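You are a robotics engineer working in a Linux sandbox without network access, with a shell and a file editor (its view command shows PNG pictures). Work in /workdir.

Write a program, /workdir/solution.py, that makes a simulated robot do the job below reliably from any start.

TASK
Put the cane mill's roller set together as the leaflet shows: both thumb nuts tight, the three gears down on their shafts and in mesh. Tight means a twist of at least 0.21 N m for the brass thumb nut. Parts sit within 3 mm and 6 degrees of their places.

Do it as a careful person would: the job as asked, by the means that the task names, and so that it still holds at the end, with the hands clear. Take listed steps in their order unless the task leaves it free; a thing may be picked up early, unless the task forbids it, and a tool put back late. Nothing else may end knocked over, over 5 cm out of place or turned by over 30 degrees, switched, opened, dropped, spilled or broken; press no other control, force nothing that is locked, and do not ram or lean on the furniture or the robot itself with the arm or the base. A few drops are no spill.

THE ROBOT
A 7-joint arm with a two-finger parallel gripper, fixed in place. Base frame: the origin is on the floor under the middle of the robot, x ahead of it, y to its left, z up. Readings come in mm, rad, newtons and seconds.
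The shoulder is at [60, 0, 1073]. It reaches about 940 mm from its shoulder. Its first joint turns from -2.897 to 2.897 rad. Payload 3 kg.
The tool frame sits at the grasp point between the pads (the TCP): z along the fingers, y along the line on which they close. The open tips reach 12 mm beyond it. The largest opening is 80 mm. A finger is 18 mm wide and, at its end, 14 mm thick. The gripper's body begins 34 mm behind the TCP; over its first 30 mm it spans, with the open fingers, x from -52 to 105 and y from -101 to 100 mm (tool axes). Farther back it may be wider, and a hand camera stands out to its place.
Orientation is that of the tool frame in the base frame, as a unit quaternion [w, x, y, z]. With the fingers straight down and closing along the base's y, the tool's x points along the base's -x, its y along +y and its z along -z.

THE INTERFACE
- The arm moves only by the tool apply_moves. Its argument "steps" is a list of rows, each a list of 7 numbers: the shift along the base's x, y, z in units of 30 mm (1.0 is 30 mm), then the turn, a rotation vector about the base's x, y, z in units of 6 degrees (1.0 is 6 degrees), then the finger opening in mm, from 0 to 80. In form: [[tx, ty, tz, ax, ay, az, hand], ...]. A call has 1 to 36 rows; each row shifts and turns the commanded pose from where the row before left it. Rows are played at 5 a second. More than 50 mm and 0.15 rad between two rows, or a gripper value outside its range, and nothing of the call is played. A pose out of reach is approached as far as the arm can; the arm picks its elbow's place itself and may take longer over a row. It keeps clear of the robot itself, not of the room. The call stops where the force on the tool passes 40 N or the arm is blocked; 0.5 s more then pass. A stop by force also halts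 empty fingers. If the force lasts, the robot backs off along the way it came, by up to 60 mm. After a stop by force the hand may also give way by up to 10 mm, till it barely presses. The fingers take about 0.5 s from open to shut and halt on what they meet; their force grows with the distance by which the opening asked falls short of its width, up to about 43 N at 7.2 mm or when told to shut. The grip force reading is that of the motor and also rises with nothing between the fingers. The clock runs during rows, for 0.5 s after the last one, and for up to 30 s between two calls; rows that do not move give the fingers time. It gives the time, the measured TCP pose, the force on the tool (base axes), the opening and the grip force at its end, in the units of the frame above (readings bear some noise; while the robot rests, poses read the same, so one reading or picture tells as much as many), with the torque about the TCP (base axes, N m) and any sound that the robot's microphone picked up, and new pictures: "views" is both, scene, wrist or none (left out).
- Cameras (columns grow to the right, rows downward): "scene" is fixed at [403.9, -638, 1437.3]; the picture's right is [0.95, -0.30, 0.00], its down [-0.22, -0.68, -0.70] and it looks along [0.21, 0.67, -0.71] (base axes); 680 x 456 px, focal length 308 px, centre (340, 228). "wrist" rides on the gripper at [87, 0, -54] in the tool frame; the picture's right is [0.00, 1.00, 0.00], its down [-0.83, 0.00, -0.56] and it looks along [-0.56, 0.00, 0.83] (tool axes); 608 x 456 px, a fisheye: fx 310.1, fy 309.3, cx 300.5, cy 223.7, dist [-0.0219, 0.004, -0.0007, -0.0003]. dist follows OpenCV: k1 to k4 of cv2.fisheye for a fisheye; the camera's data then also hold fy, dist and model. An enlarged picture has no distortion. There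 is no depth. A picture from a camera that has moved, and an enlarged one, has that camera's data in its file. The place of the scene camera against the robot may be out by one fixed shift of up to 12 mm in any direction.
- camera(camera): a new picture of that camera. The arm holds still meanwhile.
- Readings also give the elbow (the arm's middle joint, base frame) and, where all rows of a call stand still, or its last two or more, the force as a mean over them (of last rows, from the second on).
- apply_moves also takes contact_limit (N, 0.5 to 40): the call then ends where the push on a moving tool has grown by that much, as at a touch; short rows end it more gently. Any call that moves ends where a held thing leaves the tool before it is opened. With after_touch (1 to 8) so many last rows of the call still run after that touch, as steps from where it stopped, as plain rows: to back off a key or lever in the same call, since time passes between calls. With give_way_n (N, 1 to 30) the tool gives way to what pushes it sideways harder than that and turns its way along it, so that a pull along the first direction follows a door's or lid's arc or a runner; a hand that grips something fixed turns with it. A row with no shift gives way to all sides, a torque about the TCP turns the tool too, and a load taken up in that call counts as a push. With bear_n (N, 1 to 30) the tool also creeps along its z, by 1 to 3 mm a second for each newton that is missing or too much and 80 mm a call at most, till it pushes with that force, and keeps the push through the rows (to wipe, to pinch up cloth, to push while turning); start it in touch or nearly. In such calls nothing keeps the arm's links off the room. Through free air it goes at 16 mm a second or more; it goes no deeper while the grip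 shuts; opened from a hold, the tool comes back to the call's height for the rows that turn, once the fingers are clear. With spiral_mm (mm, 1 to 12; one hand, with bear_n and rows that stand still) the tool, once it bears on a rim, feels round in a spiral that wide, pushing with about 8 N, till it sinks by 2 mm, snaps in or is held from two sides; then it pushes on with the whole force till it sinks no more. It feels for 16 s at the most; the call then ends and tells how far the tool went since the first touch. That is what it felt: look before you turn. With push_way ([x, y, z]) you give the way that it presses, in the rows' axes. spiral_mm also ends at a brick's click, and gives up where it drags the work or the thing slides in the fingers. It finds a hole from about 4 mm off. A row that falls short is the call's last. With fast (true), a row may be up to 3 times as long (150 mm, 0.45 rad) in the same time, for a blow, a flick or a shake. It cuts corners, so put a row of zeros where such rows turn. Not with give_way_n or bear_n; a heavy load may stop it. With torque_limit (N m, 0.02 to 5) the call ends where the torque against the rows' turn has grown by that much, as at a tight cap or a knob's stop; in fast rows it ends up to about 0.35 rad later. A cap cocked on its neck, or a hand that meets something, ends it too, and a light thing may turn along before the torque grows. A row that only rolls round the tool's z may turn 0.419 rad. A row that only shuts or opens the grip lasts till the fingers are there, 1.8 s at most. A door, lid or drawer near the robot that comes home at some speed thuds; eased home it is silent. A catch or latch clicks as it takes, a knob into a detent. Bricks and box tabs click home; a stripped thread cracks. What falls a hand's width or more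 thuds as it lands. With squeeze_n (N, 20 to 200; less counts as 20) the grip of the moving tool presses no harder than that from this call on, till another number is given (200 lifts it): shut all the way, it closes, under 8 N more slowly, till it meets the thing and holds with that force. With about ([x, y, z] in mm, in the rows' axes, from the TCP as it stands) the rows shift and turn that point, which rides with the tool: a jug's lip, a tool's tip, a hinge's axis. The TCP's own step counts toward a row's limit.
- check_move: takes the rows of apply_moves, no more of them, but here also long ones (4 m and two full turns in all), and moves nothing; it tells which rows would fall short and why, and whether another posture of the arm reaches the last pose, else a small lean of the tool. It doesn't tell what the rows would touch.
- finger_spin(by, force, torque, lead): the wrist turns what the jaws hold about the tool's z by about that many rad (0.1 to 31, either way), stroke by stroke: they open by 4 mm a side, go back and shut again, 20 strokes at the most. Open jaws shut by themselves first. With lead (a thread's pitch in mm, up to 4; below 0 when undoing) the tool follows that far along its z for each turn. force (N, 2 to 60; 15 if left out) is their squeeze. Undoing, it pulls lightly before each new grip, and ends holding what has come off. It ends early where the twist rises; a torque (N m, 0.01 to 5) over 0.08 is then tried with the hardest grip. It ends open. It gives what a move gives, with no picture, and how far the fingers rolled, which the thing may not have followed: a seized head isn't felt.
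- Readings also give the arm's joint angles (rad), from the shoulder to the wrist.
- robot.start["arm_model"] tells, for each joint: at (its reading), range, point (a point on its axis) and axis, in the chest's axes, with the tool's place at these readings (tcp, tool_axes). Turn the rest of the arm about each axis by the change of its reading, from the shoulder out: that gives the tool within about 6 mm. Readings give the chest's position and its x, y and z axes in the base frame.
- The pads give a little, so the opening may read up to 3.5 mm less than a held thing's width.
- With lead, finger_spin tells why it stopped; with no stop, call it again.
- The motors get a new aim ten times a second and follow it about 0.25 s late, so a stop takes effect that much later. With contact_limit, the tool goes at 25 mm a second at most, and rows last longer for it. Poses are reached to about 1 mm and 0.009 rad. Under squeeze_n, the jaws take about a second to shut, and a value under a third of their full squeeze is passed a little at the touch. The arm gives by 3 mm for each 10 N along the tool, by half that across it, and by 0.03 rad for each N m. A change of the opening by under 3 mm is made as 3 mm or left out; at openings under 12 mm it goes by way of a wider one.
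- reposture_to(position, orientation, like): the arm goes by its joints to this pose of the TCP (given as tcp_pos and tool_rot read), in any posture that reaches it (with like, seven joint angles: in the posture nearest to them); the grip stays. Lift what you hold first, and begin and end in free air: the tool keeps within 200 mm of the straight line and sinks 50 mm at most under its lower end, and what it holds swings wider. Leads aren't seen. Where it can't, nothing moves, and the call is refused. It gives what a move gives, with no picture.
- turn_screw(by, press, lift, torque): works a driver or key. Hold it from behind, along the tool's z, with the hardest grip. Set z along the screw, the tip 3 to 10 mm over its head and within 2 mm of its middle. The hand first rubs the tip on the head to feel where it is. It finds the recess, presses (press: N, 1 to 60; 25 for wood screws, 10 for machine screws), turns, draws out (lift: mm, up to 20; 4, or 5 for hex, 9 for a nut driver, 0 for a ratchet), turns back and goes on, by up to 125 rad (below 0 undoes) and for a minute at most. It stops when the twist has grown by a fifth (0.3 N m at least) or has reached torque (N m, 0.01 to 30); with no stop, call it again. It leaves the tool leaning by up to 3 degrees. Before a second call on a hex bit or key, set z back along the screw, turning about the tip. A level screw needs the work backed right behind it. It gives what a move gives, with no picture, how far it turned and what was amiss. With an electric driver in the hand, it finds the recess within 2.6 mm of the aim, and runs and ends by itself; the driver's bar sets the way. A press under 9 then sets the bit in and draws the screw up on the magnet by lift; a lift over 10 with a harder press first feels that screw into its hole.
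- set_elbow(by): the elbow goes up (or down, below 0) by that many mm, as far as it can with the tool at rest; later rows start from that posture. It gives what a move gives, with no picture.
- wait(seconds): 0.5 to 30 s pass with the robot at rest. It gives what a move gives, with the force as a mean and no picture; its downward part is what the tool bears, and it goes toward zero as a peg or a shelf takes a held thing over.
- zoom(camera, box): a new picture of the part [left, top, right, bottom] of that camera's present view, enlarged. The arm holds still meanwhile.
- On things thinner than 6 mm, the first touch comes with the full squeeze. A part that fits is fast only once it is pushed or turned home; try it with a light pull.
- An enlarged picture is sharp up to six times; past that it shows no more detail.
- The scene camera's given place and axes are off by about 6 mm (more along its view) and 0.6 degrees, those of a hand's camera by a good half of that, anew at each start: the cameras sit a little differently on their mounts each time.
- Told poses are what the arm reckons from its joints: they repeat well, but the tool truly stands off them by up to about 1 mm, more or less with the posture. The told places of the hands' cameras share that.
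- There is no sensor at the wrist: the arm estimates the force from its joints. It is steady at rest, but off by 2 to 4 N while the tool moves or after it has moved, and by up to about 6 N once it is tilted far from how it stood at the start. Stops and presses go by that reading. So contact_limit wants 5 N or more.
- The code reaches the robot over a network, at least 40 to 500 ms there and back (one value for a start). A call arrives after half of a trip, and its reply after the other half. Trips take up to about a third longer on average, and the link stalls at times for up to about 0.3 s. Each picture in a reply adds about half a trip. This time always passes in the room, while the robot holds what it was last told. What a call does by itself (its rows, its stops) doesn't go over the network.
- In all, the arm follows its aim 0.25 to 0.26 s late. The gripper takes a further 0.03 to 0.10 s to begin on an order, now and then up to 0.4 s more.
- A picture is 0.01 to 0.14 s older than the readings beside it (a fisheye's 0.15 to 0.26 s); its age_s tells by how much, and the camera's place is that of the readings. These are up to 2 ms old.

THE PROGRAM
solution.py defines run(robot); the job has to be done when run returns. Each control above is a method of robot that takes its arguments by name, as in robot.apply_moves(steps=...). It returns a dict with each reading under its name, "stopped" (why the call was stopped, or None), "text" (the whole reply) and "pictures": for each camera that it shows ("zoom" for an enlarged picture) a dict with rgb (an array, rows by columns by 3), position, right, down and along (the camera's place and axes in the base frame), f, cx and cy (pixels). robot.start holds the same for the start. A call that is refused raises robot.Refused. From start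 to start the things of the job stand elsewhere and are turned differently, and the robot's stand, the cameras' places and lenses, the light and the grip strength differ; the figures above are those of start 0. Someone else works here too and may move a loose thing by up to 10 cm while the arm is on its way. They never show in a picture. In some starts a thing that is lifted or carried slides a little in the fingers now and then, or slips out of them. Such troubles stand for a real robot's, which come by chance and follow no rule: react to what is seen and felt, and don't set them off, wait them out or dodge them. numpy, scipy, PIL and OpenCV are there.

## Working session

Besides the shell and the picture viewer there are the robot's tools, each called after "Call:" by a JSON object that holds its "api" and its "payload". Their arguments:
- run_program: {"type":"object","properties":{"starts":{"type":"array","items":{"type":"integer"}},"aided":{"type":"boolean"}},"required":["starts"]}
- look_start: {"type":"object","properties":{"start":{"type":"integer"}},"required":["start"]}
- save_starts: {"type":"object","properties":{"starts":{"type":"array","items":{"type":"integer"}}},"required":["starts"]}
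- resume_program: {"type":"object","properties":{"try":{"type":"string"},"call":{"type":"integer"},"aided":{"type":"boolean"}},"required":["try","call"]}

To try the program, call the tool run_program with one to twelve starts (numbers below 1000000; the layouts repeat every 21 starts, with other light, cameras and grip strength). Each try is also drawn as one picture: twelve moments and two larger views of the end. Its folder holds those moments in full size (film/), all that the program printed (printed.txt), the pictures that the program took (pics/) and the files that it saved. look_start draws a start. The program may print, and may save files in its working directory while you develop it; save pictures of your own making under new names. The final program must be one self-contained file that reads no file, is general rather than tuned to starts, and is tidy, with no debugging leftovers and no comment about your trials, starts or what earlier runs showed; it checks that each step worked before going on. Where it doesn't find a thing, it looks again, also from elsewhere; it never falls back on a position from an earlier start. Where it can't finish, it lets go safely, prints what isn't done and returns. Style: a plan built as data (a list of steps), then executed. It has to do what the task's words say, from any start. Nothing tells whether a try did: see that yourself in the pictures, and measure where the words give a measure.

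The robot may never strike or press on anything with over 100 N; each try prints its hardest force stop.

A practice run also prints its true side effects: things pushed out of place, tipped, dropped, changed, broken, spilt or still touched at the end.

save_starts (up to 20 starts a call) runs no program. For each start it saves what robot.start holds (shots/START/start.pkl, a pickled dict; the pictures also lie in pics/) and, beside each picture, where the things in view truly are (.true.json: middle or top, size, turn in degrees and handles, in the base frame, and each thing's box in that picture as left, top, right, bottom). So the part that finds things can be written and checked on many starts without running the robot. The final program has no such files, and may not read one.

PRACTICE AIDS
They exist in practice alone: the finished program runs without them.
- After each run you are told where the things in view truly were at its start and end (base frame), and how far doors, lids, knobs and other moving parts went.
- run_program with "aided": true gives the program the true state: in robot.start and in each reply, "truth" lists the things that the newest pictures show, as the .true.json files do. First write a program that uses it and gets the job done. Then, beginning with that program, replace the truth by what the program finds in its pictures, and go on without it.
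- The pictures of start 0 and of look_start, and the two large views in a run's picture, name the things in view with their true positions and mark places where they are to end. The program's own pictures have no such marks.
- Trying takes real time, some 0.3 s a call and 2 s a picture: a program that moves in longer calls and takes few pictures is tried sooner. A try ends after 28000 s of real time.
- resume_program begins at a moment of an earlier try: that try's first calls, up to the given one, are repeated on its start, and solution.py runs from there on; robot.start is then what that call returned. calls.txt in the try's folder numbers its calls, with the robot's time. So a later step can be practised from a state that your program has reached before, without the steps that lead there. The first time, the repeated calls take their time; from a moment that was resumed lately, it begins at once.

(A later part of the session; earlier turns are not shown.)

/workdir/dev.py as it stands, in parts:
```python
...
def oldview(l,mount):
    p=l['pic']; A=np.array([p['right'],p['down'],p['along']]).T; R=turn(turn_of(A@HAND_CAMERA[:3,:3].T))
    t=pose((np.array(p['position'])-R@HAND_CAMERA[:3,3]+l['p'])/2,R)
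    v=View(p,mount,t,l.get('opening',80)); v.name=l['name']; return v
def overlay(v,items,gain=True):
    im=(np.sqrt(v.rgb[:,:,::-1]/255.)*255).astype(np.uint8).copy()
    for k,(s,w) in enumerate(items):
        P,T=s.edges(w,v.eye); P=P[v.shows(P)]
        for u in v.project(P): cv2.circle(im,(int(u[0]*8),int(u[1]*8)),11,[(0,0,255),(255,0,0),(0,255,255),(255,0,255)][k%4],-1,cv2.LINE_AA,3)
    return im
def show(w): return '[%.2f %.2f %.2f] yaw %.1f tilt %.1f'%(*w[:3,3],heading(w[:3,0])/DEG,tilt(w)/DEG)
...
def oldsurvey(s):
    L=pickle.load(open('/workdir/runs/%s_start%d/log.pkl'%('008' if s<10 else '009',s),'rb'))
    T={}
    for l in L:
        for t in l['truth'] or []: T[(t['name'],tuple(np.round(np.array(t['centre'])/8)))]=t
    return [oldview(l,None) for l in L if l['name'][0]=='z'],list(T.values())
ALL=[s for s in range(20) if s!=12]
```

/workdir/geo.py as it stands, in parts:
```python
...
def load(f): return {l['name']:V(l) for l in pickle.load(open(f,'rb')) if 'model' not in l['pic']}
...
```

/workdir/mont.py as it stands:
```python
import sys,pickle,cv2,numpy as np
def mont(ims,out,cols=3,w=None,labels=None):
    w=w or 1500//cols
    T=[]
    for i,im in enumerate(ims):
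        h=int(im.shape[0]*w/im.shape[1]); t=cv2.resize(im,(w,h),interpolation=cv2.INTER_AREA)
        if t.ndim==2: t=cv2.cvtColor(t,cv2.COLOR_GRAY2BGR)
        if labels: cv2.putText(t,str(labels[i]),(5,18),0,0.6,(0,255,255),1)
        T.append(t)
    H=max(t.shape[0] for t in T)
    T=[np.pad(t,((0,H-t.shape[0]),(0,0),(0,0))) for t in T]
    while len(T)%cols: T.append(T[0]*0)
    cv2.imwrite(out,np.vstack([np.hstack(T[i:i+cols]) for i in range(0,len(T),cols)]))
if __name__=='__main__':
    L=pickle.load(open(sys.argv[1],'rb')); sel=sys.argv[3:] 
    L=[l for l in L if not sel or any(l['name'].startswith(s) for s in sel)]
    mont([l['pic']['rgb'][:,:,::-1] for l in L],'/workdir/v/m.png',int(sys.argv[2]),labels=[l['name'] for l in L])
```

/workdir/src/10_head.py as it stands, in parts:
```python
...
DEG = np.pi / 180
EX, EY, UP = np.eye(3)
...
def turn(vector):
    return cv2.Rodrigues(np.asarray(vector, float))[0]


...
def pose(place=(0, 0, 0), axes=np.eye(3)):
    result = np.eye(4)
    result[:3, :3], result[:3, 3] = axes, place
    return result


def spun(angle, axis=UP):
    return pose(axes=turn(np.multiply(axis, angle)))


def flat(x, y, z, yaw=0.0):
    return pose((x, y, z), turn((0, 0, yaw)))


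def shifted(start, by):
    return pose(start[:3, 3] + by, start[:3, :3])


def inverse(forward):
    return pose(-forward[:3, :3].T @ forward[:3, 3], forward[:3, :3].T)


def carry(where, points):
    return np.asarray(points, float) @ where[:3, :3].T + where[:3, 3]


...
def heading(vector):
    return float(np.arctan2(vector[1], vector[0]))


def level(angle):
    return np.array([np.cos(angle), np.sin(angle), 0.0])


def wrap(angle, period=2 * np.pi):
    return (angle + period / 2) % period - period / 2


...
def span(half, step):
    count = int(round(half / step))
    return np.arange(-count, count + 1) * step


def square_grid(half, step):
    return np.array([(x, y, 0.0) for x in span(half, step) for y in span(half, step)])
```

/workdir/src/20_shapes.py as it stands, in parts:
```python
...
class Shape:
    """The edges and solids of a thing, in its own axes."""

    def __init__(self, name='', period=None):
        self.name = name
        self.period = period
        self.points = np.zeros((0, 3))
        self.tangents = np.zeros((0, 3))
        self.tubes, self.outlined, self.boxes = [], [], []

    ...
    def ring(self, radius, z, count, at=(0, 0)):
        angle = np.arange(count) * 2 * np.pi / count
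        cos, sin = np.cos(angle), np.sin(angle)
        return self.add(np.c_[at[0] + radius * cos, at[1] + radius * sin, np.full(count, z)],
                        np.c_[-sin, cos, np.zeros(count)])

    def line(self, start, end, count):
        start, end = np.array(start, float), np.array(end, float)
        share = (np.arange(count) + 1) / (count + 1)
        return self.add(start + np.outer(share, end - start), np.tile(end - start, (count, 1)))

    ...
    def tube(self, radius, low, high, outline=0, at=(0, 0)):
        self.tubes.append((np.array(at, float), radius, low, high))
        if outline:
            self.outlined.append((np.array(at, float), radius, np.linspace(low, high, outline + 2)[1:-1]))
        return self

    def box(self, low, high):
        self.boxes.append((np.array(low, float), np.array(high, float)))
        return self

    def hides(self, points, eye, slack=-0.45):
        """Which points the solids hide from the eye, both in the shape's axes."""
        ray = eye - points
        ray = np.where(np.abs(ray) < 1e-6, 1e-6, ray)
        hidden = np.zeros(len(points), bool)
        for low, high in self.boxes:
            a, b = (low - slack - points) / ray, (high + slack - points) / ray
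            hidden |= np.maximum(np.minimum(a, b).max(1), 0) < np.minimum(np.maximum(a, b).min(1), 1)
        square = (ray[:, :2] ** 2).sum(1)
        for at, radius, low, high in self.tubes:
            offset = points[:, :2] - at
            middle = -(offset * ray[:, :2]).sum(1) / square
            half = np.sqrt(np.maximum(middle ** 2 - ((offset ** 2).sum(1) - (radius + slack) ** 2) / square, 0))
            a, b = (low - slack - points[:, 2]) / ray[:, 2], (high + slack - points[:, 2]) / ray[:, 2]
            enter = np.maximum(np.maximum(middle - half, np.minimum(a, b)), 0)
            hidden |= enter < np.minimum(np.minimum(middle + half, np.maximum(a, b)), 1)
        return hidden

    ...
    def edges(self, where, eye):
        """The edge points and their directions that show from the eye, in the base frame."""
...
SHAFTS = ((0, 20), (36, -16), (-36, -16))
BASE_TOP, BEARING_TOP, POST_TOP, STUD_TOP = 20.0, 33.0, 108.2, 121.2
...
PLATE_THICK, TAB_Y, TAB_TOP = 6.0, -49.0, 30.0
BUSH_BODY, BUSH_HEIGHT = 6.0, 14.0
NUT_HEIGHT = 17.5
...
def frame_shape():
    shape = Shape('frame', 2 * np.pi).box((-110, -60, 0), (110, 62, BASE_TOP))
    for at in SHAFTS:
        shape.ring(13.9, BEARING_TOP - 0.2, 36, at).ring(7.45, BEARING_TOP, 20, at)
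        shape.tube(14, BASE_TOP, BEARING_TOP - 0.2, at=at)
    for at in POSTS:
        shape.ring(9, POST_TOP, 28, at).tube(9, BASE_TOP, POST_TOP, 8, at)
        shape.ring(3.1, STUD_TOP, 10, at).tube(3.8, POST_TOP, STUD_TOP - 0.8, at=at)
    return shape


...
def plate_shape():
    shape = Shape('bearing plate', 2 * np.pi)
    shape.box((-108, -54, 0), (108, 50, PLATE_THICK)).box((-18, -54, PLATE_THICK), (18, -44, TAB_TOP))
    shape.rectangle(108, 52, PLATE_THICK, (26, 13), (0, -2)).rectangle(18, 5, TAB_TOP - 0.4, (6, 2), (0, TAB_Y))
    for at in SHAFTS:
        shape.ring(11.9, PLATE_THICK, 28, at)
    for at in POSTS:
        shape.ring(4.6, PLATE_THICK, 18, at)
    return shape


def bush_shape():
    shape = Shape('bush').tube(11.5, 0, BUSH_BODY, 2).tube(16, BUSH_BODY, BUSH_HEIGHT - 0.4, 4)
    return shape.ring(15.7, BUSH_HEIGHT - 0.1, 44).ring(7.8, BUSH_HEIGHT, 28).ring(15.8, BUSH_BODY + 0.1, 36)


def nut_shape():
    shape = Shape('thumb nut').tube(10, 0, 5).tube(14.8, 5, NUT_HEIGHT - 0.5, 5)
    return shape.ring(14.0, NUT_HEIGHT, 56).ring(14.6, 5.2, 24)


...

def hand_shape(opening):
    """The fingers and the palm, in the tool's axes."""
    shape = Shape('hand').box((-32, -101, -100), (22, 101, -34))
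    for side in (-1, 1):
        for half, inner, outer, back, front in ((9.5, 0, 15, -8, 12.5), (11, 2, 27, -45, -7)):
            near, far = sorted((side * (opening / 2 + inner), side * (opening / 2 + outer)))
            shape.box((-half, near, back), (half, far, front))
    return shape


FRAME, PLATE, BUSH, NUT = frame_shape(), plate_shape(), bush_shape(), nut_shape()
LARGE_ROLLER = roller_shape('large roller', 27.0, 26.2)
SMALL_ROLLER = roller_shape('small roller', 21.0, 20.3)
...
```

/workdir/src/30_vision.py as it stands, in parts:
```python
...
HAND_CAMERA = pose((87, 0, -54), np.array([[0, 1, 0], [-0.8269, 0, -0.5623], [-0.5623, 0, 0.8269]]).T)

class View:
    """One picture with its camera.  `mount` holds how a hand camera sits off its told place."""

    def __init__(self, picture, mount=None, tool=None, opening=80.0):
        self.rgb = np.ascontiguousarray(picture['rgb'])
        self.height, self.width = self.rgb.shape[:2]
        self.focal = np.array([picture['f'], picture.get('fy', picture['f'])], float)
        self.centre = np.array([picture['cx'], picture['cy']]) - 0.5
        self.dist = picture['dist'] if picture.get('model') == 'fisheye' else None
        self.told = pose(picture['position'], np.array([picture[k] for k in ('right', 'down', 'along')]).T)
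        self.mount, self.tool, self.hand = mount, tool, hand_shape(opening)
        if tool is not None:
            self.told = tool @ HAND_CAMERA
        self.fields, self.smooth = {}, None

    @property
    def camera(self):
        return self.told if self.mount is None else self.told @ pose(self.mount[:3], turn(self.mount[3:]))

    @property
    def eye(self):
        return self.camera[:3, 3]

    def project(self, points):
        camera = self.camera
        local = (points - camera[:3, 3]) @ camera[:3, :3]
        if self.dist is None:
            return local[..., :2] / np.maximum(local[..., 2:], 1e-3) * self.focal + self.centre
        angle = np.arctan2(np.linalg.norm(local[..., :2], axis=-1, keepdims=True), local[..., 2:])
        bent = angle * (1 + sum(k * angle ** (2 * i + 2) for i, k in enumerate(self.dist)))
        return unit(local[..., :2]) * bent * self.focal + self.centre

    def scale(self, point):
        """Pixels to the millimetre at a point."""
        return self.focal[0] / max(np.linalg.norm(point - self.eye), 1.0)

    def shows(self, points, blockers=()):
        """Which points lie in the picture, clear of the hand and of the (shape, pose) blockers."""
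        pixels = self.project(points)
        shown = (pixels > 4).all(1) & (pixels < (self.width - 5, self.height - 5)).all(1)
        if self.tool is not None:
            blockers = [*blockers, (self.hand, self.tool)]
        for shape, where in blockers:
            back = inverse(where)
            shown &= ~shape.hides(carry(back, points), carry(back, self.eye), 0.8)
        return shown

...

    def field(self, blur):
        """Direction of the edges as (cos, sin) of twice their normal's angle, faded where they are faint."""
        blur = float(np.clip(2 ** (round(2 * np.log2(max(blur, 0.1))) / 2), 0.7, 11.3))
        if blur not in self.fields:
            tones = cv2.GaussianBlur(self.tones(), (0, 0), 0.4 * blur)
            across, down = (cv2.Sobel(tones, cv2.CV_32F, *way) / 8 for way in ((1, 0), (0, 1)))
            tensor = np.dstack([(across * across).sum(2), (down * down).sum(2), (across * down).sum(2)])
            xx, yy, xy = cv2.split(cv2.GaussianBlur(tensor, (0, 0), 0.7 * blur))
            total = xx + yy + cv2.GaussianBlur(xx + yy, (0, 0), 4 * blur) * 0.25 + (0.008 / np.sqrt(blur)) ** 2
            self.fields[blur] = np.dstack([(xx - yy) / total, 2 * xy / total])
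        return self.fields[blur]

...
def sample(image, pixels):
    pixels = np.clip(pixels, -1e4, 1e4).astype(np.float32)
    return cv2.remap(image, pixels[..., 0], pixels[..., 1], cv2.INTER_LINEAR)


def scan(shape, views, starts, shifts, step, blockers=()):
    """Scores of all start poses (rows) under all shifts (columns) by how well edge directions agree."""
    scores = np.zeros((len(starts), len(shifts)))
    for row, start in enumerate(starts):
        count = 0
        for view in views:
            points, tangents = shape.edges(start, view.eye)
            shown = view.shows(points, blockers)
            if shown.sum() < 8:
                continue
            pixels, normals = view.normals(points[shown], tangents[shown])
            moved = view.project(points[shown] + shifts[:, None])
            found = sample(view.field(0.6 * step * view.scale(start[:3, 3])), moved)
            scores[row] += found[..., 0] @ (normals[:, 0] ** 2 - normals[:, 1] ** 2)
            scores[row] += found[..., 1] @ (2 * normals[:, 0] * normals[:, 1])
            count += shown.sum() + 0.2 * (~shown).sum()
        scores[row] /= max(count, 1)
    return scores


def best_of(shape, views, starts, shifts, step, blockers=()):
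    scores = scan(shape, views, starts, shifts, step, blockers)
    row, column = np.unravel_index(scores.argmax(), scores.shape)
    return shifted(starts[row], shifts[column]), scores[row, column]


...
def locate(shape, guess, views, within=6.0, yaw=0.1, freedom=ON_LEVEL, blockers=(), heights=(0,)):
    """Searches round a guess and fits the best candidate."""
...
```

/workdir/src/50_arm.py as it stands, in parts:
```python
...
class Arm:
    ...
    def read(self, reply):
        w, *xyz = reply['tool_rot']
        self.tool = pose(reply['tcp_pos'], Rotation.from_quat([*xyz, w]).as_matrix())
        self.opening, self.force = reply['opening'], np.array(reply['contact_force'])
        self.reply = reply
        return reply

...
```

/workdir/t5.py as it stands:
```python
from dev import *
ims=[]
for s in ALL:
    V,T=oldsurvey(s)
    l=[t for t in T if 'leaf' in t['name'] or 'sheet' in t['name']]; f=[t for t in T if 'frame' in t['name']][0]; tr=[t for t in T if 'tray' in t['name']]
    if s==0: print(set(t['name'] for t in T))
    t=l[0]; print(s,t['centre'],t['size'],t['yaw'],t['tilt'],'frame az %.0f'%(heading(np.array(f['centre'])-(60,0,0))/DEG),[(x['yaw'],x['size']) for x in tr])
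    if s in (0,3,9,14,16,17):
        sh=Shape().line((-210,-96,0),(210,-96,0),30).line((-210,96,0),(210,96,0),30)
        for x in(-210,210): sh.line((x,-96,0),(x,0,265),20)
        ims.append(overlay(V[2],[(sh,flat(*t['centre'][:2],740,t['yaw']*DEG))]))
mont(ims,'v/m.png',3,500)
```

View /workdir/v/m.png

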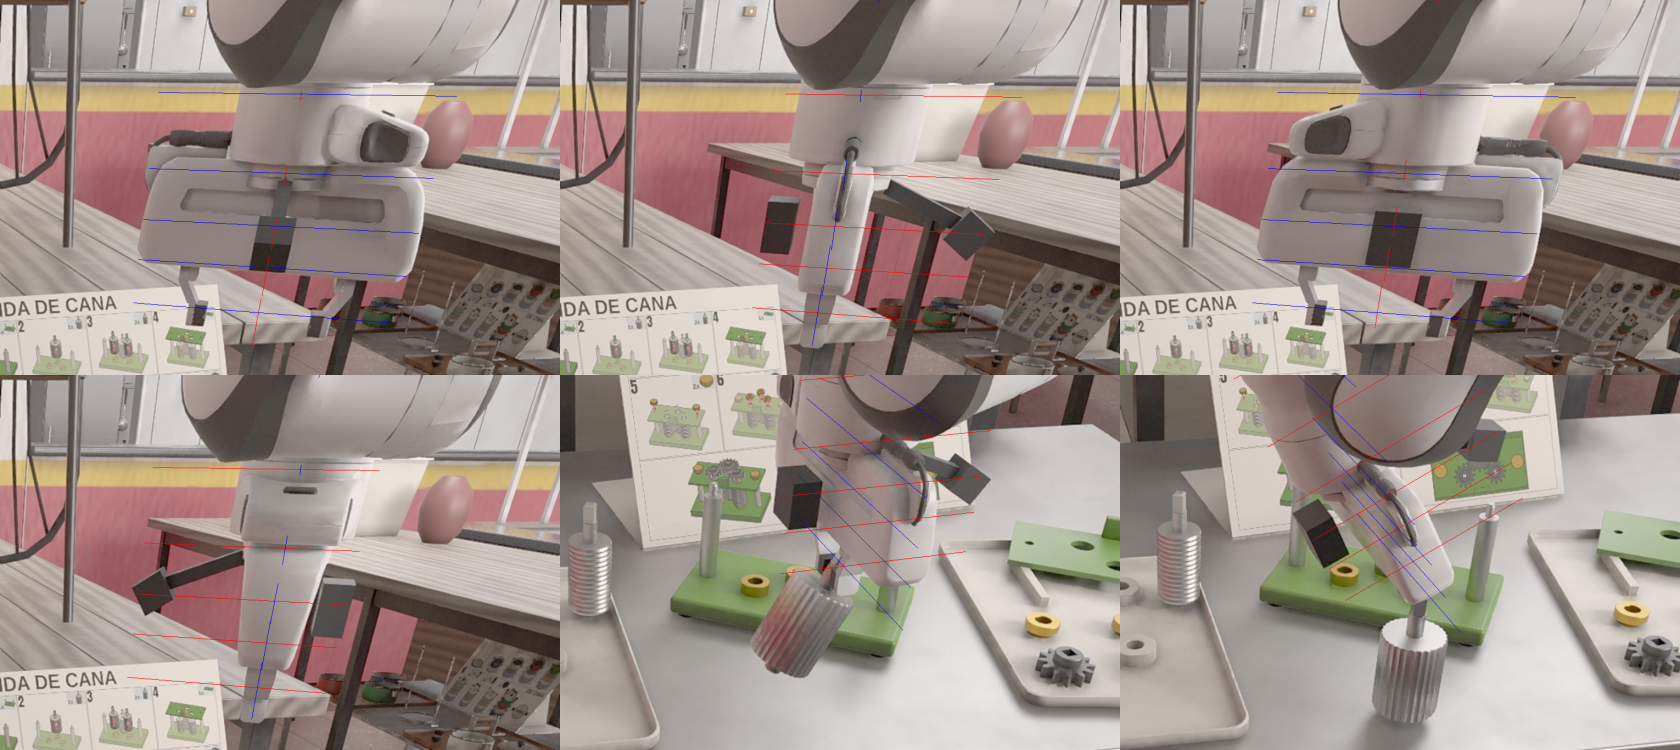

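```bash
cd /workdir && python3 -c "
import json,glob
for s in range(20):
  for f in sorted(glob.glob('shots/%d/pics/*.true.json'%s))[:1]:
    d=json.load(open(f)); 
    if s==0: print(d.keys())
    for k,v in d.items():
        if isinstance(v,list):
            for t in v:
                if isinstance(t,dict) and not any(n in t.get('name','') for n in('gear','roller','brass','plate','frame')): print(s,k,{a:b for a,b in t.items() if a!='box'})
" | cut -c1-220 | head -50
```

```text
dict_keys(['time_s', 'things'])
7 things {'name': 'leaflet', 'centre': [679.0, -649.0, 873.0], 'size': [420.0, 193.0, 265.0], 'yaw': -146.0, 'tilt': 0, 'foot_top_z': [740.0, 1005.0]}
```

```bash
cd /workdir && sed -i "s/    t=l\[0\]; print/    if not l: continue\n    t=l[0]; print/; s/if s in (0,3,9,14,16,17)/if len(ims)<6/" t5.py && python3 t5.py
```

```text
{'small mill roller', 'large mill roller', 'brass thumb nut', 'small gear', 'gear tray', 'cane mill frame', 'large gear', 'brass bush', 'roller tray', 'bearing plate'}
1 [958.0, -23.0, 873.0] [420.0, 193.0, 265.0] -86.0 0 frame az -5 [(-88.0, [280.0, 310.0, 16.0]), (-87.0, [280.0, 310.0, 17.0])]
6 [585.0, 693.0, 873.0] [420.0, 193.0, 265.0] -35.0 0 frame az 58 [(-45.0, [280.0, 310.0, 16.0]), (-45.0, [280.0, 310.0, 17.0])]
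7 [679.0, -649.0, 873.0] [420.0, 193.0, 265.0] -146.0 0 frame az -49 [(-128.0, [280.0, 310.0, 16.0]), (-138.0, [280.0, 310.0, 17.0])]
8 [616.0, 745.0, 873.0] [420.0, 193.0, 265.0] -40.0 0 frame az 55 [(-39.0, [280.0, 310.0, 16.0]), (-48.0, [280.0, 310.0, 17.0])]
9 [483.0, 816.0, 873.0] [420.0, 193.0, 265.0] -40.0 0 frame az 58 [(-41.0, [280.0, 310.0, 17.0]), (-49.0, [280.0, 310.0, 16.0])]
10 [595.0, 712.0, 873.0] [420.0, 193.0, 265.0] -34.0 0 frame az 60 [(-45.0, [280.0, 310.0, 17.0]), (-50.0, [280.0, 310.0, 16.0])]
11 [955.0, 88.0, 873.0] [420.0, 193.0, 265.0] -81.0 0 frame az -5 [(-94.0, [280.0, 310.0, 16.0]), (-90.0, [280.0, 310.0, 17.0])]
14 [671.0, 654.0, 873.0] [420.0, 193.0, 265.0] -45.0 0 frame az 58 [(-53.0, [280.0, 310.0, 17.0]), (-45.0, [280.0, 310.0, 16.0])]
```

View /workdir/v/m.png

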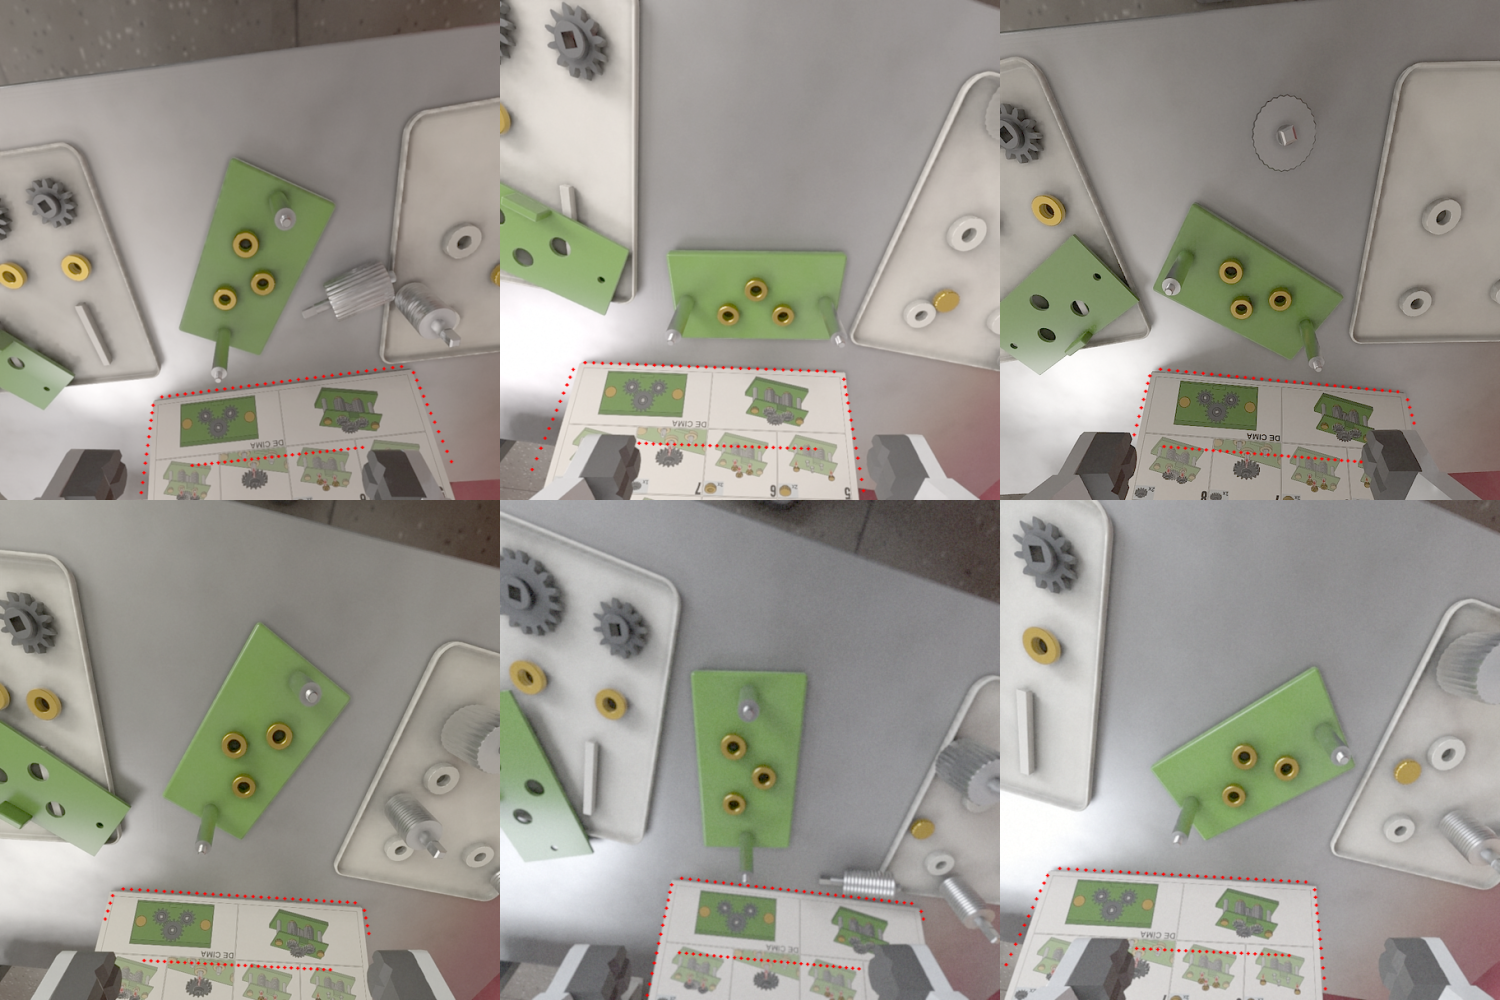

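```bash
cd /workdir && python3 - <<'E'
import re
p='src/20_shapes.py'; s=open(p).read()
s=s.replace('''    def __init__(self, name='', period=None):
        self.name = name
        self.period = period
''','''    def __init__(self, name='', period=None, colour=None):
        self.name, self.period, self.colour = name, period, colour
''')
s=s.replace("Shape('frame', 2 * np.pi)","Shape('frame', 2 * np.pi, 'green')").replace("Shape('bearing plate', 2 * np.pi)","Shape('bearing plate', 2 * np.pi, 'green')")
s=s.replace("Shape('bush')","Shape('bush', colour='brass')").replace("Shape('thumb nut')","Shape('thumb nut', colour='brass')")
s=s[:s.index('def hand_shape')]+'''def leaflet_shape():
    """The leaflet in the axes of its lower edge, with y leading behind it."""
    shape = Shape('leaflet', 2 * np.pi).line((-210, 0, 1), (210, 0, 1), 40)
    for x in (-210, 210):
        shape.line((x, 0, 1), (x, 134, 265), 24)
    for low in range(0, 265, 14):
        shape.box((-210, low * 134 / 265 + 1, low), (210, 195, low + 14))
    return shape


def hand_shape(opening, camera=True):
    """The fingers, the palm and what stands out from it, in the tool's axes."""
    shape = Shape('hand').box((-21, -103, -105), (21, 103, -34))
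    for side in (-1, 1):
        for half, inner, outer, back, front in ((9.5, 0, 14.5, -8, 12.3), (11, 2, 27, -45, -7)):
            near, far = sorted((side * (opening / 2 + inner), side * (opening / 2 + outer)))
            shape.box((-half, near, back), (half, far, front))
    if camera:
        shape.box((-54, -18, -82), (-21, 18, -36)).box((21, -15, -96), (106, 15, -35))
        shape.tube(90, -140, -102).tube(55, -260, -140)
    return shape


FRAME, PLATE, BUSH, NUT, LEAFLET = frame_shape(), plate_shape(), bush_shape(), nut_shape(), leaflet_shape()
'''+s[s.index("LARGE_ROLLER = roller"):]
open(p,'w').write(s)

p='src/30_vision.py'; s=open(p).read()
a=s.index('class View'); b=s.index('    def scale')
s=s[:a]+'''class View:
    """An enlarged picture of the hand camera.  `mount` holds how that sits off its told place."""

    def __init__(self, picture, mount, tool, opening):
        self.rgb = np.ascontiguousarray(picture['rgb'])
        self.height, self.width = self.rgb.shape[:2]
        self.focal, self.centre = float(picture['f']), np.array([picture['cx'], picture['cy']]) - 0.5
        self.mount, self.tool, self.hand = mount, tool, hand_shape(opening, camera=False)
        self.fields, self.smooth, self.placed = {}, None, (None, None)

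    @property
    def camera(self):
        if self.placed[0] != tuple(self.mount):
            self.placed = tuple(self.mount), self.tool @ HAND_CAMERA @ pose(self.mount[:3], turn(self.mount[3:]))
        return self.placed[1]

    @property
    def eye(self):
        return self.camera[:3, 3]

    def project(self, points):
        local = (points - self.eye) @ self.camera[:3, :3]
        return local[..., :2] / np.maximum(local[..., 2:], 1e-3) * self.focal + self.centre

    def spread(self, points, shifts):
        """Columns and rows of all points under all shifts."""
        lens = np.array([[self.focal, 0, 0], [0, self.focal, 0], [*self.centre, 1]])
        fixed, moved = ((part @ self.camera[:3, :3] @ lens).T.astype(np.float32) for part in (points - self.eye, shifts))
        column, row, depth = (fixed[k] + moved[k, :, None] for k in range(3))
        depth = np.maximum(depth, 1)
        return column / depth, row / depth

'''+s[b:]
s=s.replace("self.focal[0] /","self.focal /")
s=s.replace('''    def shows(self, points, blockers=()):''','''    def shows(self, points, blockers=(), border=4):''')
s=s.replace('''(pixels > 4).all(1) & (pixels < (self.width - 5, self.height - 5)).all(1)
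        if self.tool is not None:
            blockers = [*blockers, (self.hand, self.tool)]
        for shape, where in blockers:''','''(pixels > border).all(1) & (pixels < (self.width - border, self.height - border)).all(1)
        for shape, where in [*blockers, (self.hand, self.tool)]:''')
s=s.replace('''    def field(self, blur):''','''    def paint(self, colour):
        """A map of where the picture is green, brass or red."""
        if colour not in self.fields:
            tones = np.log(cv2.GaussianBlur(self.tones(), (0, 0), 1.0) + 0.02)
            red, green, blue = cv2.split(tones)
            mask = {'green': (green - red > 0.05) & (green - blue > 0.10),
                    'brass': (green - blue > 0.22) & (red - green > -0.03),
                    'red': (red - green > 0.33) & (green - blue < 0.1)}[colour]
            self.fields[colour] = mask.astype(np.float32)
        return self.fields[colour]

    def field(self, blur):''')
s=s.replace('''            points, tangents = shape.edges(start, view.eye)
            shown = view.shows(points, blockers)
            if shown.sum() < 8:
                continue
            pixels, normals = view.normals(points[shown], tangents[shown])
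            moved = view.project(points[shown] + shifts[:, None])
            found = sample(view.field(0.6 * step * view.scale(start[:3, 3])), moved)
''','''            points, tangents = (part[::1 + (step > 3)] for part in shape.edges(start, view.eye))
            shown = view.shows(points, blockers)
            if shown.sum() < 8:
                continue
            _, normals = view.normals(points[shown], tangents[shown])
            field = view.field(0.6 * step * view.scale(start[:3, 3]))
            found = cv2.remap(field, *view.spread(points[shown], shifts), cv2.INTER_LINEAR)
''')
open(p,'w').write(s)

p='dev.py'; s=open(p).read()
s=s.replace("v=View(p,mount,t,","v=View(p,np.zeros(6) if mount is None else mount,t,")
open(p,'w').write(s)
E
cat > src/40_find.py <<'E'


# ---------------------------------------------------------------- finding things on the table

def painted(views, points, colour):
    """For each point, the share of the views showing it in which it has that colour."""
    hits, count = np.zeros(len(points)), np.zeros(len(points))
    for view in views:
        shown = view.shows(points)
        pixels = np.clip(view.project(points), 0, (view.width - 1, view.height - 1)).astype(int)
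        hits += shown * view.paint(colour)[pixels[:, 1], pixels[:, 0]]
        count += shown
    return hits / np.maximum(count, 1)


def views_of(views, point, count=3):
    """The views that show a point best."""
    column = point + np.outer((0, 40), UP)
    for border in (70, 30, 4):
        chosen = [view for view in views if view.shows(column, border=border).all()]
        if len(chosen) >= 2:
            break
    return sorted(chosen, key=lambda view: -view.scale(point))[:count]


def hunt(shape, rests, views, spots, step, count, blockers=()):
    """The likeliest poses of a shape that lies in one of the `rests` on one of the spots."""
    scores, choices = np.full(len(spots), -1.0), np.zeros(len(spots), int)
    _, tiles = np.unique(np.floor(spots[:, :2] / (24 * step)), axis=0, return_inverse=True)
    for tile in np.unique(tiles):
        inside = np.flatnonzero(tiles.ravel() == tile)
        middle = spots[inside].mean(0)
        seen = views_of(views, middle)
        if seen:
            table = scan(shape, seen, [shifted(rest, middle) for rest in rests], spots[inside] - middle, step, blockers)
            scores[inside], choices[inside] = table.max(0), table.argmax(0)
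    found = []
    while len(found) < count and scores.size and scores.max() > 0:
        best = scores.argmax()
        found.append((shifted(rests[choices[best]], spots[best]), scores[best]))
        scores[np.linalg.norm(spots - spots[best], axis=1) < max(20, 4 * step)] = -1
    return found


def all_round(count, start=np.eye(4), period=2 * np.pi):
    return [spun(angle) @ start for angle in np.arange(count) * period / count]


def spots_near(middle, reach, step):
    grid = square_grid(reach, step)
    return grid[np.linalg.norm(grid, axis=1) <= reach] + middle
E
cat > t6.py <<'E'
from dev import *
import time
ims=[]
for s in ALL:
    V,T=oldsurvey(s); f=[t for t in T if 'frame' in t['name']][0]; t0=time.time()
    spots=spots_near((60,0,740),1000,5); v=V[1:2]
    spots=spots[painted(v,spots+UP*20,'green')>0]
    H=hunt(FRAME,all_round(72),v,spots,5,4); ms=[locate(FRAME,w,v,6,.1) for w,_ in H]
    t1=time.time(); m=max(ms,key=lambda m:m.share)
    F=m.pose; az=heading(F[:3,3]-(60,0,0))
    H2=hunt(LEAFLET,[spun(az-np.pi/2+a) for a in span(40*DEG,2.5*DEG)],V,spots_near(F[:3,3]+level(az)*200,220,8),8,3); m2=[locate(LEAFLET,w,V[1:4],10,.04) for w,_ in H2]
    print(s,len(spots),'%.1f %.1f'%(t1-t0,time.time()-t1),np.array([h[1] for h in H]),np.array([m.share for m in ms]),m.pose[:2,3]-f['centre'][:2],'%.1f'%(wrap(heading(F[:3,0])-f['yaw']*DEG)/DEG),np.array([h[1] for h in H2]),np.array([m.share for m in m2]))
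    im=overlay(V[3],[(LEAFLET,m2[0].pose)]); 
    for c,col in (('green',(0,255,0)),('brass',(255,0,255)),('red',(255,0,0))): im[V[3].paint(c)>0]=col
    ims.append(im)
mont(ims,'v/m.png',5,300)
E
python3 t6.py
```

```text
0 1542 1.2 1.2 [0.63 0.36 0.34 0.33] [0.92 0.48 0.47 0.43] [1.83 3.  ] 0.5 [0.71 0.61 0.58] [0.91 0.81 0.83]
1 1845 1.4 0.9 [0.61 0.36 0.35 0.33] [0.98 0.5  0.52 0.28] [ 0.95 -2.7 ] 0.2 [0.69 0.64 0.62] [0.92 0.78 0.69]
2 1173 0.9 0.9 [0.54 0.39 0.36 0.35] [0.93 0.52 0.54 0.56] [-1.58 -0.48] -0.0 [0.79 0.63 0.57] [0.92 0.78 0.77]
3 1417 1.0 0.9 [0.37 0.34 0.33 0.33] [0.54 0.49 0.56 0.46] [ 15.17 -25.68] 179.9 [0.78 0.7  0.64] [0.97 0.8  0.82]
4 1476 1.1 0.7 [0.36 0.33 0.31 0.31] [0.58 0.62 0.5  0.52] [ 30.11 -15.6 ] -179.3 [0.72 0.59 0.57] [0.75 0.62 0.61]
5 1406 1.0 0.8 [0.38 0.38 0.37 0.31] [0.51 0.88 0.53 0.53] [1.93 4.57] 0.0 [0.62 0.6  0.55] [0.82 0.49 0.55]
6 2371 1.4 0.8 [0.42 0.33 0.3  0.3 ] [0.92 0.23 0.53 0.18] [-0.21  2.35] -0.5 [0.78 0.61 0.56] [0.89 0.71 0.73]
7 2194 1.3 0.8 [0.58 0.39 0.33 0.33] [0.94 0.25 0.5  0.34] [-3.54 -2.14] 0.4 [0.7  0.59 0.59] [0.5  0.36 0.56]
8 2622 1.3 0.8 [0.45 0.34 0.32 0.32] [0.86 0.48 0.45 0.43] [2.04 0.34] 0.1 [0.76 0.66 0.65] [0.74 0.57 0.56]
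9 1793 1.3 0.9 [0.53 0.35 0.33 0.32] [0.8  0.52 0.5  0.47] [4.29 0.09] 0.4 [0.7  0.59 0.57] [0.76 0.68 0.63]
10 1234 1.1 0.9 [0.49 0.36 0.34 0.3 ] [0.94 0.56 0.53 0.55] [-1.13  0.92] -0.5 [0.81 0.68 0.61] [0.89 0.77 0.77]
11 2281 1.5 0.9 [0.52 0.36 0.34 0.34] [0.93 0.27 0.43 0.15] [-1.13  0.88] 0.4 [0.85 0.67 0.64] [0.98 0.78 0.8 ]
13 1574 1.1 0.9 [0.34 0.34 0.33 0.32] [0.48 0.5  0.87 0.5 ] [ 1.39 -1.06] 0.0 [0.78 0.65 0.61] [0.85 0.81 0.73]
14 1166 1.0 0.9 [0.52 0.33 0.33 0.3 ] [0.85 0.49 0.44 0.47] [-1.57 -0.55] 0.5 [0.74 0.57 0.52] [0.92 0.72 0.67]
15 2202 1.5 0.9 [0.51 0.38 0.38 0.35] [0.96 0.57 0.26 0.45] [1.51 3.69] 0.4 [0.66 0.59 0.58] [0.95 0.81 0.76]
16 2384 1.5 0.9 [0.57 0.36 0.36 0.33] [0.95 0.29 0.3  0.57] [ 3.4  -0.68] 0.2 [0.8  0.59 0.59] [0.78 0.61 0.61]
17 1883 1.3 0.9 [0.46 0.29 0.28 0.28] [0.74 0.4  0.4  0.54] [-0.08 -4.2 ] 0.0 [0.72 0.66 0.59] [0.54 0.34 0.32]
18 2320 1.5 0.9 [0.47 0.39 0.32 0.31] [0.91 0.2  0.18 0.51] [ 0.81 -0.44] -0.0 [0.81 0.66 0.58] [0.96 0.8  0.8 ]
19 2137 1.3 0.9 [0.51 0.4  0.37 0.36] [0.86 0.26 0.5  0.21] [5.42 2.98] -0.0 [0.67 0.63 0.55] [0.94 0.76 0.77]
```

View /workdir/v/m.png

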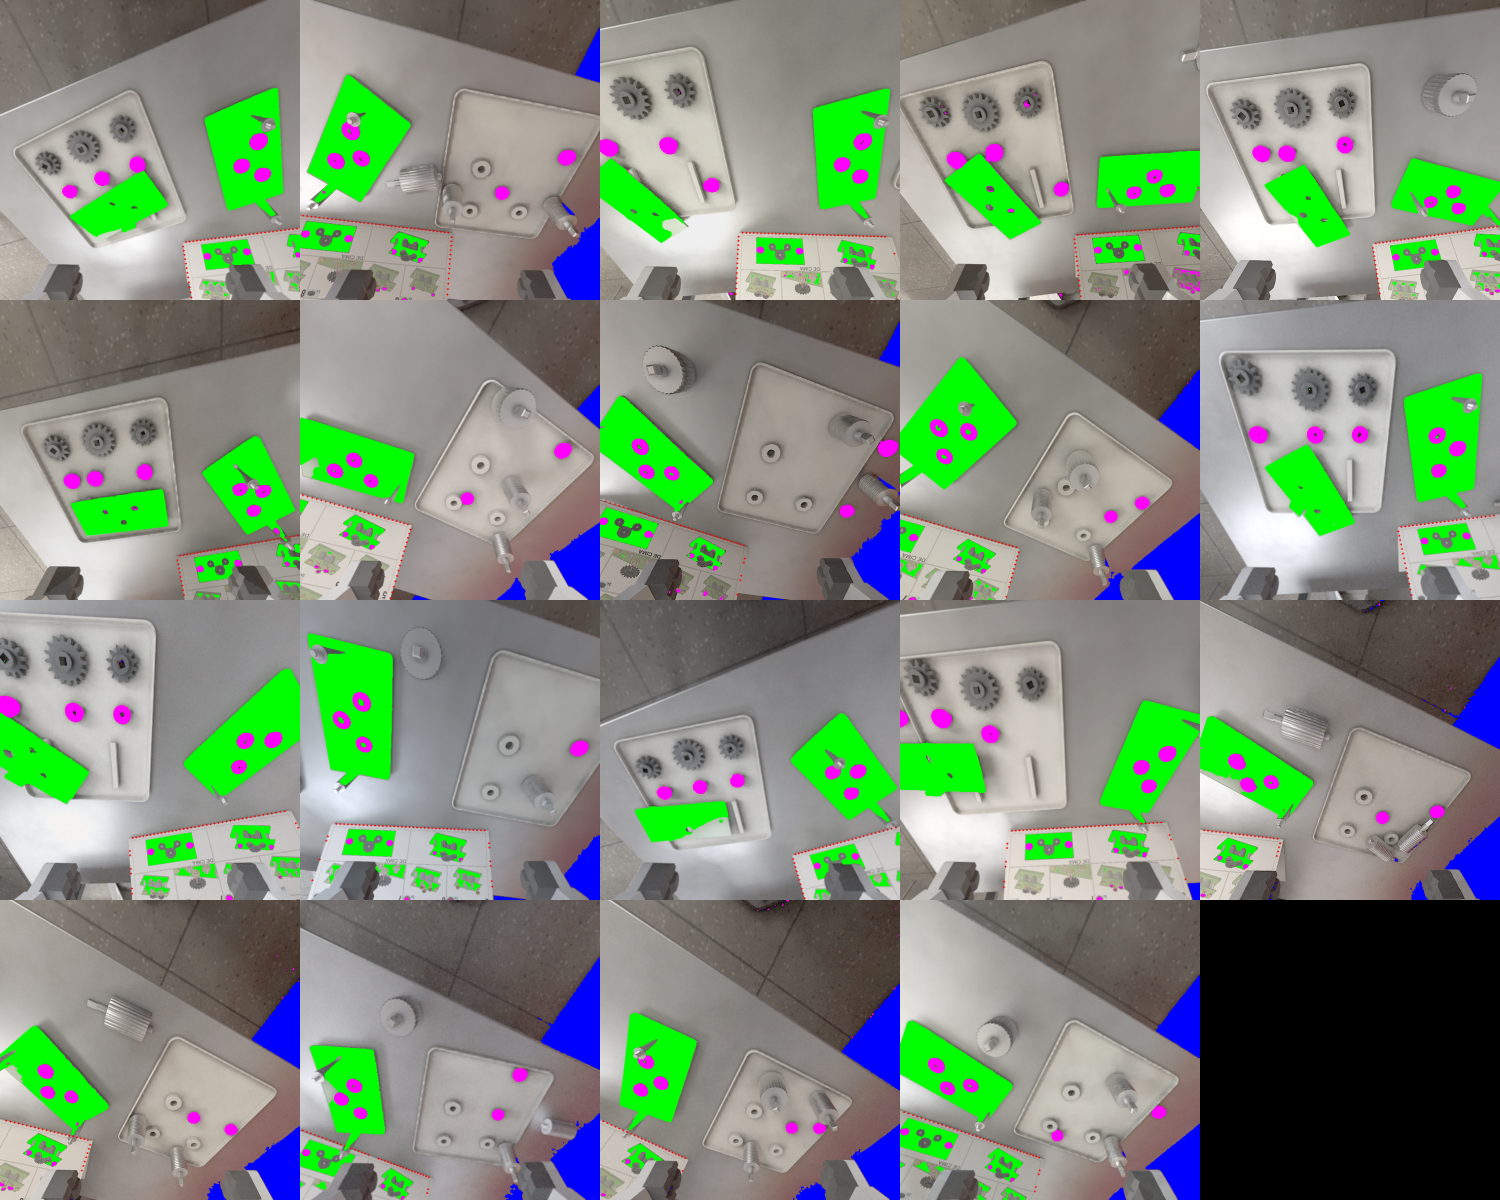

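```bash
cd /workdir && python3 - <<'E'
p='src/20_shapes.py'; s=open(p).read()
s=s.replace('''    def __init__(self, name='', period=None, colour=None):
        self.name, self.period, self.colour = name, period, colour
''','''    def __init__(self, name, period=None):
        self.name, self.period = name, period
''')
s=s.replace(", 'green')",")").replace(", colour='brass')",")")
s=s.replace("self.tubes, self.outlined, self.boxes = [], [], []","self.tubes, self.outlined, self.boxes, self.patches = [], [], [], []")
s=s.replace('''    def hides(''','''    def patch(self, colour, xs, ys, zs):
        self.patches.append((colour, np.array(list(itertools.product(xs, ys, zs)), float)))
        return self

    def round_patch(self, colour, radius, z, middles=((0, 0),)):
        points = [(*at, z) + radius * level(angle) for at in middles for angle in np.arange(8) * np.pi / 4]
        self.patches.append((colour, np.array(points)))
        return self

    def hides(''')
s=s.replace('''        shape.ring(3.1, STUD_TOP, 10, at).tube(3.8, POST_TOP, STUD_TOP - 0.8, at=at)
    return shape''','''        shape.ring(3.1, STUD_TOP, 10, at).tube(3.8, POST_TOP, STUD_TOP - 0.8, at=at)
    return shape.patch('green', span(102, 34), (-52, 54), [BASE_TOP]).round_patch('brass', 11, BEARING_TOP, SHAFTS)''')
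s=s.replace('''        shape.ring(4.6, PLATE_THICK, 18, at)
    return shape''','''        shape.ring(4.6, PLATE_THICK, 18, at)
    return shape.patch('green', span(100, 25), (-38, 42), [PLATE_THICK])''')
s=s.replace("BUSH_HEIGHT - 0.4, 4)\n","BUSH_HEIGHT - 0.4, 4)\n    shape.round_patch('brass', 11, BUSH_HEIGHT / 2)\n")
s=s.replace("NUT_HEIGHT - 0.5, 5)\n","NUT_HEIGHT - 0.5, 5)\n    shape.round_patch('brass', 9, NUT_HEIGHT / 2)\n")
s=s.replace('''def hand_shape''','''def corner_shape():
    """The table's front corner at the wall: x runs along the front edge to the right, y to the back."""
    shape = Shape('table corner', 2 * np.pi).line((0, 0, 0), (700, 0, 0), 50).line((0, 0, 0), (0, 450, 0), 60)
    return shape.patch('red', [0], span(200, 50) + 150, (15, 40))


def hand_shape''')
s=s.replace("FRAME, PLATE, BUSH, NUT, LEAFLET = frame_shape(), plate_shape(), bush_shape(), nut_shape(), leaflet_shape()","FRAME, PLATE, BUSH, NUT = frame_shape(), plate_shape(), bush_shape(), nut_shape()\nLEAFLET, CORNER = leaflet_shape(), corner_shape()")
open(p,'w').write(s)
p='src/30_vision.py'; s=open(p).read()
s=s.replace('''            count += shown.sum() + 0.2 * (~shown).sum()
        scores[row] /= max(count, 1)
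''','''            count += shown.sum() + 0.2 * (~shown).sum()
        scores[row] /= max(count, 1)
        for colour, points in shape.patches if step > 3 else ():
            scores[row] -= 0.5 * (1 - painted(views, carry(start, points), colour, shifts, blockers))
''')
s=s.replace('''def scan(''','''def painted(views, points, colour, shifts=np.zeros((1, 3)), blockers=()):
    """Under each shift, the share of the points in view that have the colour."""
    hits, count = np.zeros(len(shifts)), 0
    for view in views:
        shown = points[view.shows(points, blockers)]
        if len(shown):
            hits += cv2.remap(view.paint(colour), *view.spread(shown, shifts), cv2.INTER_LINEAR).sum(1)
            count += len(shown)
    return hits / max(count, 1)


def scan(''')
open(p,'w').write(s)
p='src/40_find.py'; s=open(p).read()
a=s.index('def painted'); b=s.index('def views_of')
s=s[:a]+'''def spots_with(colour, views, spots, height):
    """The spots that have the colour at that height in at least half of the views which show them."""
    hits, count = np.zeros(len(spots)), np.zeros(len(spots))
    points = spots + height * UP
    for view in views:
        shown = np.flatnonzero(view.shows(points))
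        column, row = view.project(points[shown]).astype(int).T
        hits[shown] += view.paint(colour)[row, column]
        count[shown] += 1
    return spots[(hits > 0) & (2 * hits >= count)]


'''+s[b:]
open(p,'w').write(s)
E
cat > t6.py <<'E'
from dev import *
import time
ims=[]
for s in ALL:
    V,T=oldsurvey(s); f=[t for t in T if 'frame' in t['name']][0]; t0=time.time()
    v=V[1:2]; spots=spots_with('green',v,spots_near((60,0,740),1000,5),20)
    H=hunt(FRAME,all_round(72),v,spots,5,4); ms=[locate(FRAME,w,v,6,.1) for w,_ in H]
    t1=time.time(); m=max(ms,key=lambda m:m.share)
    F=m.pose; az=heading(F[:3,3]-(60,0,0))
    w,sc=best_of(CORNER,V,[flat(*(F[:3,3]+level(az+a)*-250+level(az+a+np.pi/2)*600),az+a-np.pi/2) for a in span(35*DEG,1.5*DEG)],square_grid(250,10),10); m2=locate(CORNER,w,V,15,.03)
    print(s,'%.1f %.1f'%(t1-t0,time.time()-t1),np.array([h[1] for h in H]),np.array([m.share for m in ms]),m.pose[:2,3]-f['centre'][:2],'%.1f'%(wrap(heading(F[:3,0])-f['yaw']*DEG)/DEG),'corner %.2f %.2f'%(sc,m2.share),show(m2.pose),carry(inverse(m2.pose),F[:3,3]))
    v=max(V,key=lambda v:wrap(heading(v.eye-(60,0,0))-az)); ims.append(overlay(v,[(CORNER,m2.pose)]))
mont(ims,'v/m.png',5,300)
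E
python3 t6.py
```

```text
0 1.5 0.8 [0.56 0.07 0.  ] [0.92 0.47 0.46] [1.83 3.  ] 0.5 corner 0.69 0.92 [460.72 602.39 740.25] yaw -89.8 tilt 0.0 [603.1  229.25   0.6 ]
1 1.7 0.7 [0.61 0.06] [0.98 0.45] [ 0.95 -2.7 ] 0.2 corner 0.70 0.73 [462.53 548.43 740.51] yaw -90.0 tilt 0.0 [608.23 202.11   0.08]
2 1.3 0.7 [0.52 0.08 0.07] [0.93 0.48 0.45] [-1.58 -0.48] -0.0 corner 0.68 0.75 [-136.42 713.98 741.24] yaw -45.1 tilt 0.0 [533.71 257.02   0.64]
3 1.4 0.8 [0.16 0.05] [0.56 0.46] [ 15.17 -25.68] 179.9 corner 0.48 0.74 [-171.76 750.62 739.36] yaw -44.7 tilt 0.1 [659.46 301.53   1.36]
4 1.3 1.0 [0.22 0.04] [0.58 0.51] [-16.16 -36.79] -179.1 corner 0.53 0.85 [461.10 743.02 740.04] yaw -90.2 tilt 0.0 [628.8  293.91  -0.48]
5 1.3 0.9 [0.29 0.14 0.03] [0.88 0.51 0.56] [1.93 4.57] 0.0 corner 0.65 0.82 [506.67 706.08 740.33] yaw -89.6 tilt 0.1 [603.11 255.49   1.17]
6 2.0 0.7 [0.29 0.05] [0.92 0.53] [-0.21  2.35] -0.5 corner 0.53 0.87 [-237.56 748.53 739.11] yaw -45.1 tilt 0.1 [596.89 311.78   0.96]
7 1.7 0.7 [0.54 0.11 0.04] [0.94 0.37 0.48] [-3.54 -2.14] 0.4 corner 0.65 0.80 [712.70 127.85 739.22] yaw -134.6 tilt 0.1 [600.69 257.    -0.55]
8 1.7 0.6 [0.39 0.08] [0.86 0.43] [2.04 0.34] 0.1 corner 0.80 0.89 [-164.43 751.64 740.95] yaw -45.3 tilt 0.0 [590.77 203.6   -0.11]
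9 1.7 0.7 [0.49 0.03] [0.8  0.45] [4.29 0.09] 0.4 corner 0.75 0.82 [-235.48 822.94 740.48] yaw -45.2 tilt 0.1 [655.34 222.31   0.28]
10 1.3 0.5 [0.45 0.22 0.06] [0.94 0.56 0.53] [-1.13  0.92] -0.5 corner 0.81 0.97 [-241.72 752.72 740.79] yaw -45.2 tilt 0.1 [583.28 261.75  -0.12]
11 1.7 0.5 [0.52 0.13 0.04] [0.93 0.43 0.43] [-1.13  0.88] 0.4 corner 0.81 0.99 [410.66 596.68 739.56] yaw -89.9 tilt 0.0 [648.28 201.66  -0.05]
13 1.4 0.9 [0.06 0.05 0.01] [0.87 0.5  0.42] [ 1.38 -1.06] 0.0 corner 0.73 0.78 [-64.84 716.55 740.13] yaw -45.1 tilt 0.0 [599.82 246.76   0.67]
14 1.1 0.6 [0.52 0.13] [0.85 0.44] [-1.57 -0.55] 0.5 corner 0.77 0.96 [-203.47 780.80 740.51] yaw -45.0 tilt 0.0 [586.26 265.08  -1.22]
15 1.8 0.8 [0.51 0.08 0.07] [0.96 0.53 0.59] [1.51 3.69] 0.4 corner 0.69 0.84 [-100.20 753.38 740.44] yaw -44.7 tilt 0.0 [597.64 238.68  -0.2 ]
16 1.8 0.8 [0.57 0.08] [0.95 0.5 ] [ 3.4  -0.68] 0.2 corner 0.71 0.78 [855.10 205.25 740.45] yaw -134.7 tilt 0.0 [603.42 267.54   0.09]
17 1.5 0.9 [0.34 0.04] [0.74 0.4 ] [-0.08 -4.2 ] 0.0 corner 0.71 0.55 [515.86 646.60 740.00] yaw -90.1 tilt 0.0 [588.51 258.72  -0.09]
18 1.8 0.8 [0.46 0.03 0.02] [0.91 0.5  0.47] [ 0.81 -0.44] -0.0 corner 0.77 0.95 [-167.91 821.19 738.48] yaw -45.0 tilt 0.1 [605.66 236.6    1.61]
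19 1.5 0.7 [0.47 0.18 0.04] [0.86 0.54 0.48] [5.42 2.98] -0.0 corner 0.64 0.74 [463.76 705.46 740.68] yaw -90.0 tilt 0.0 [606.3  267.08   0.33]
```

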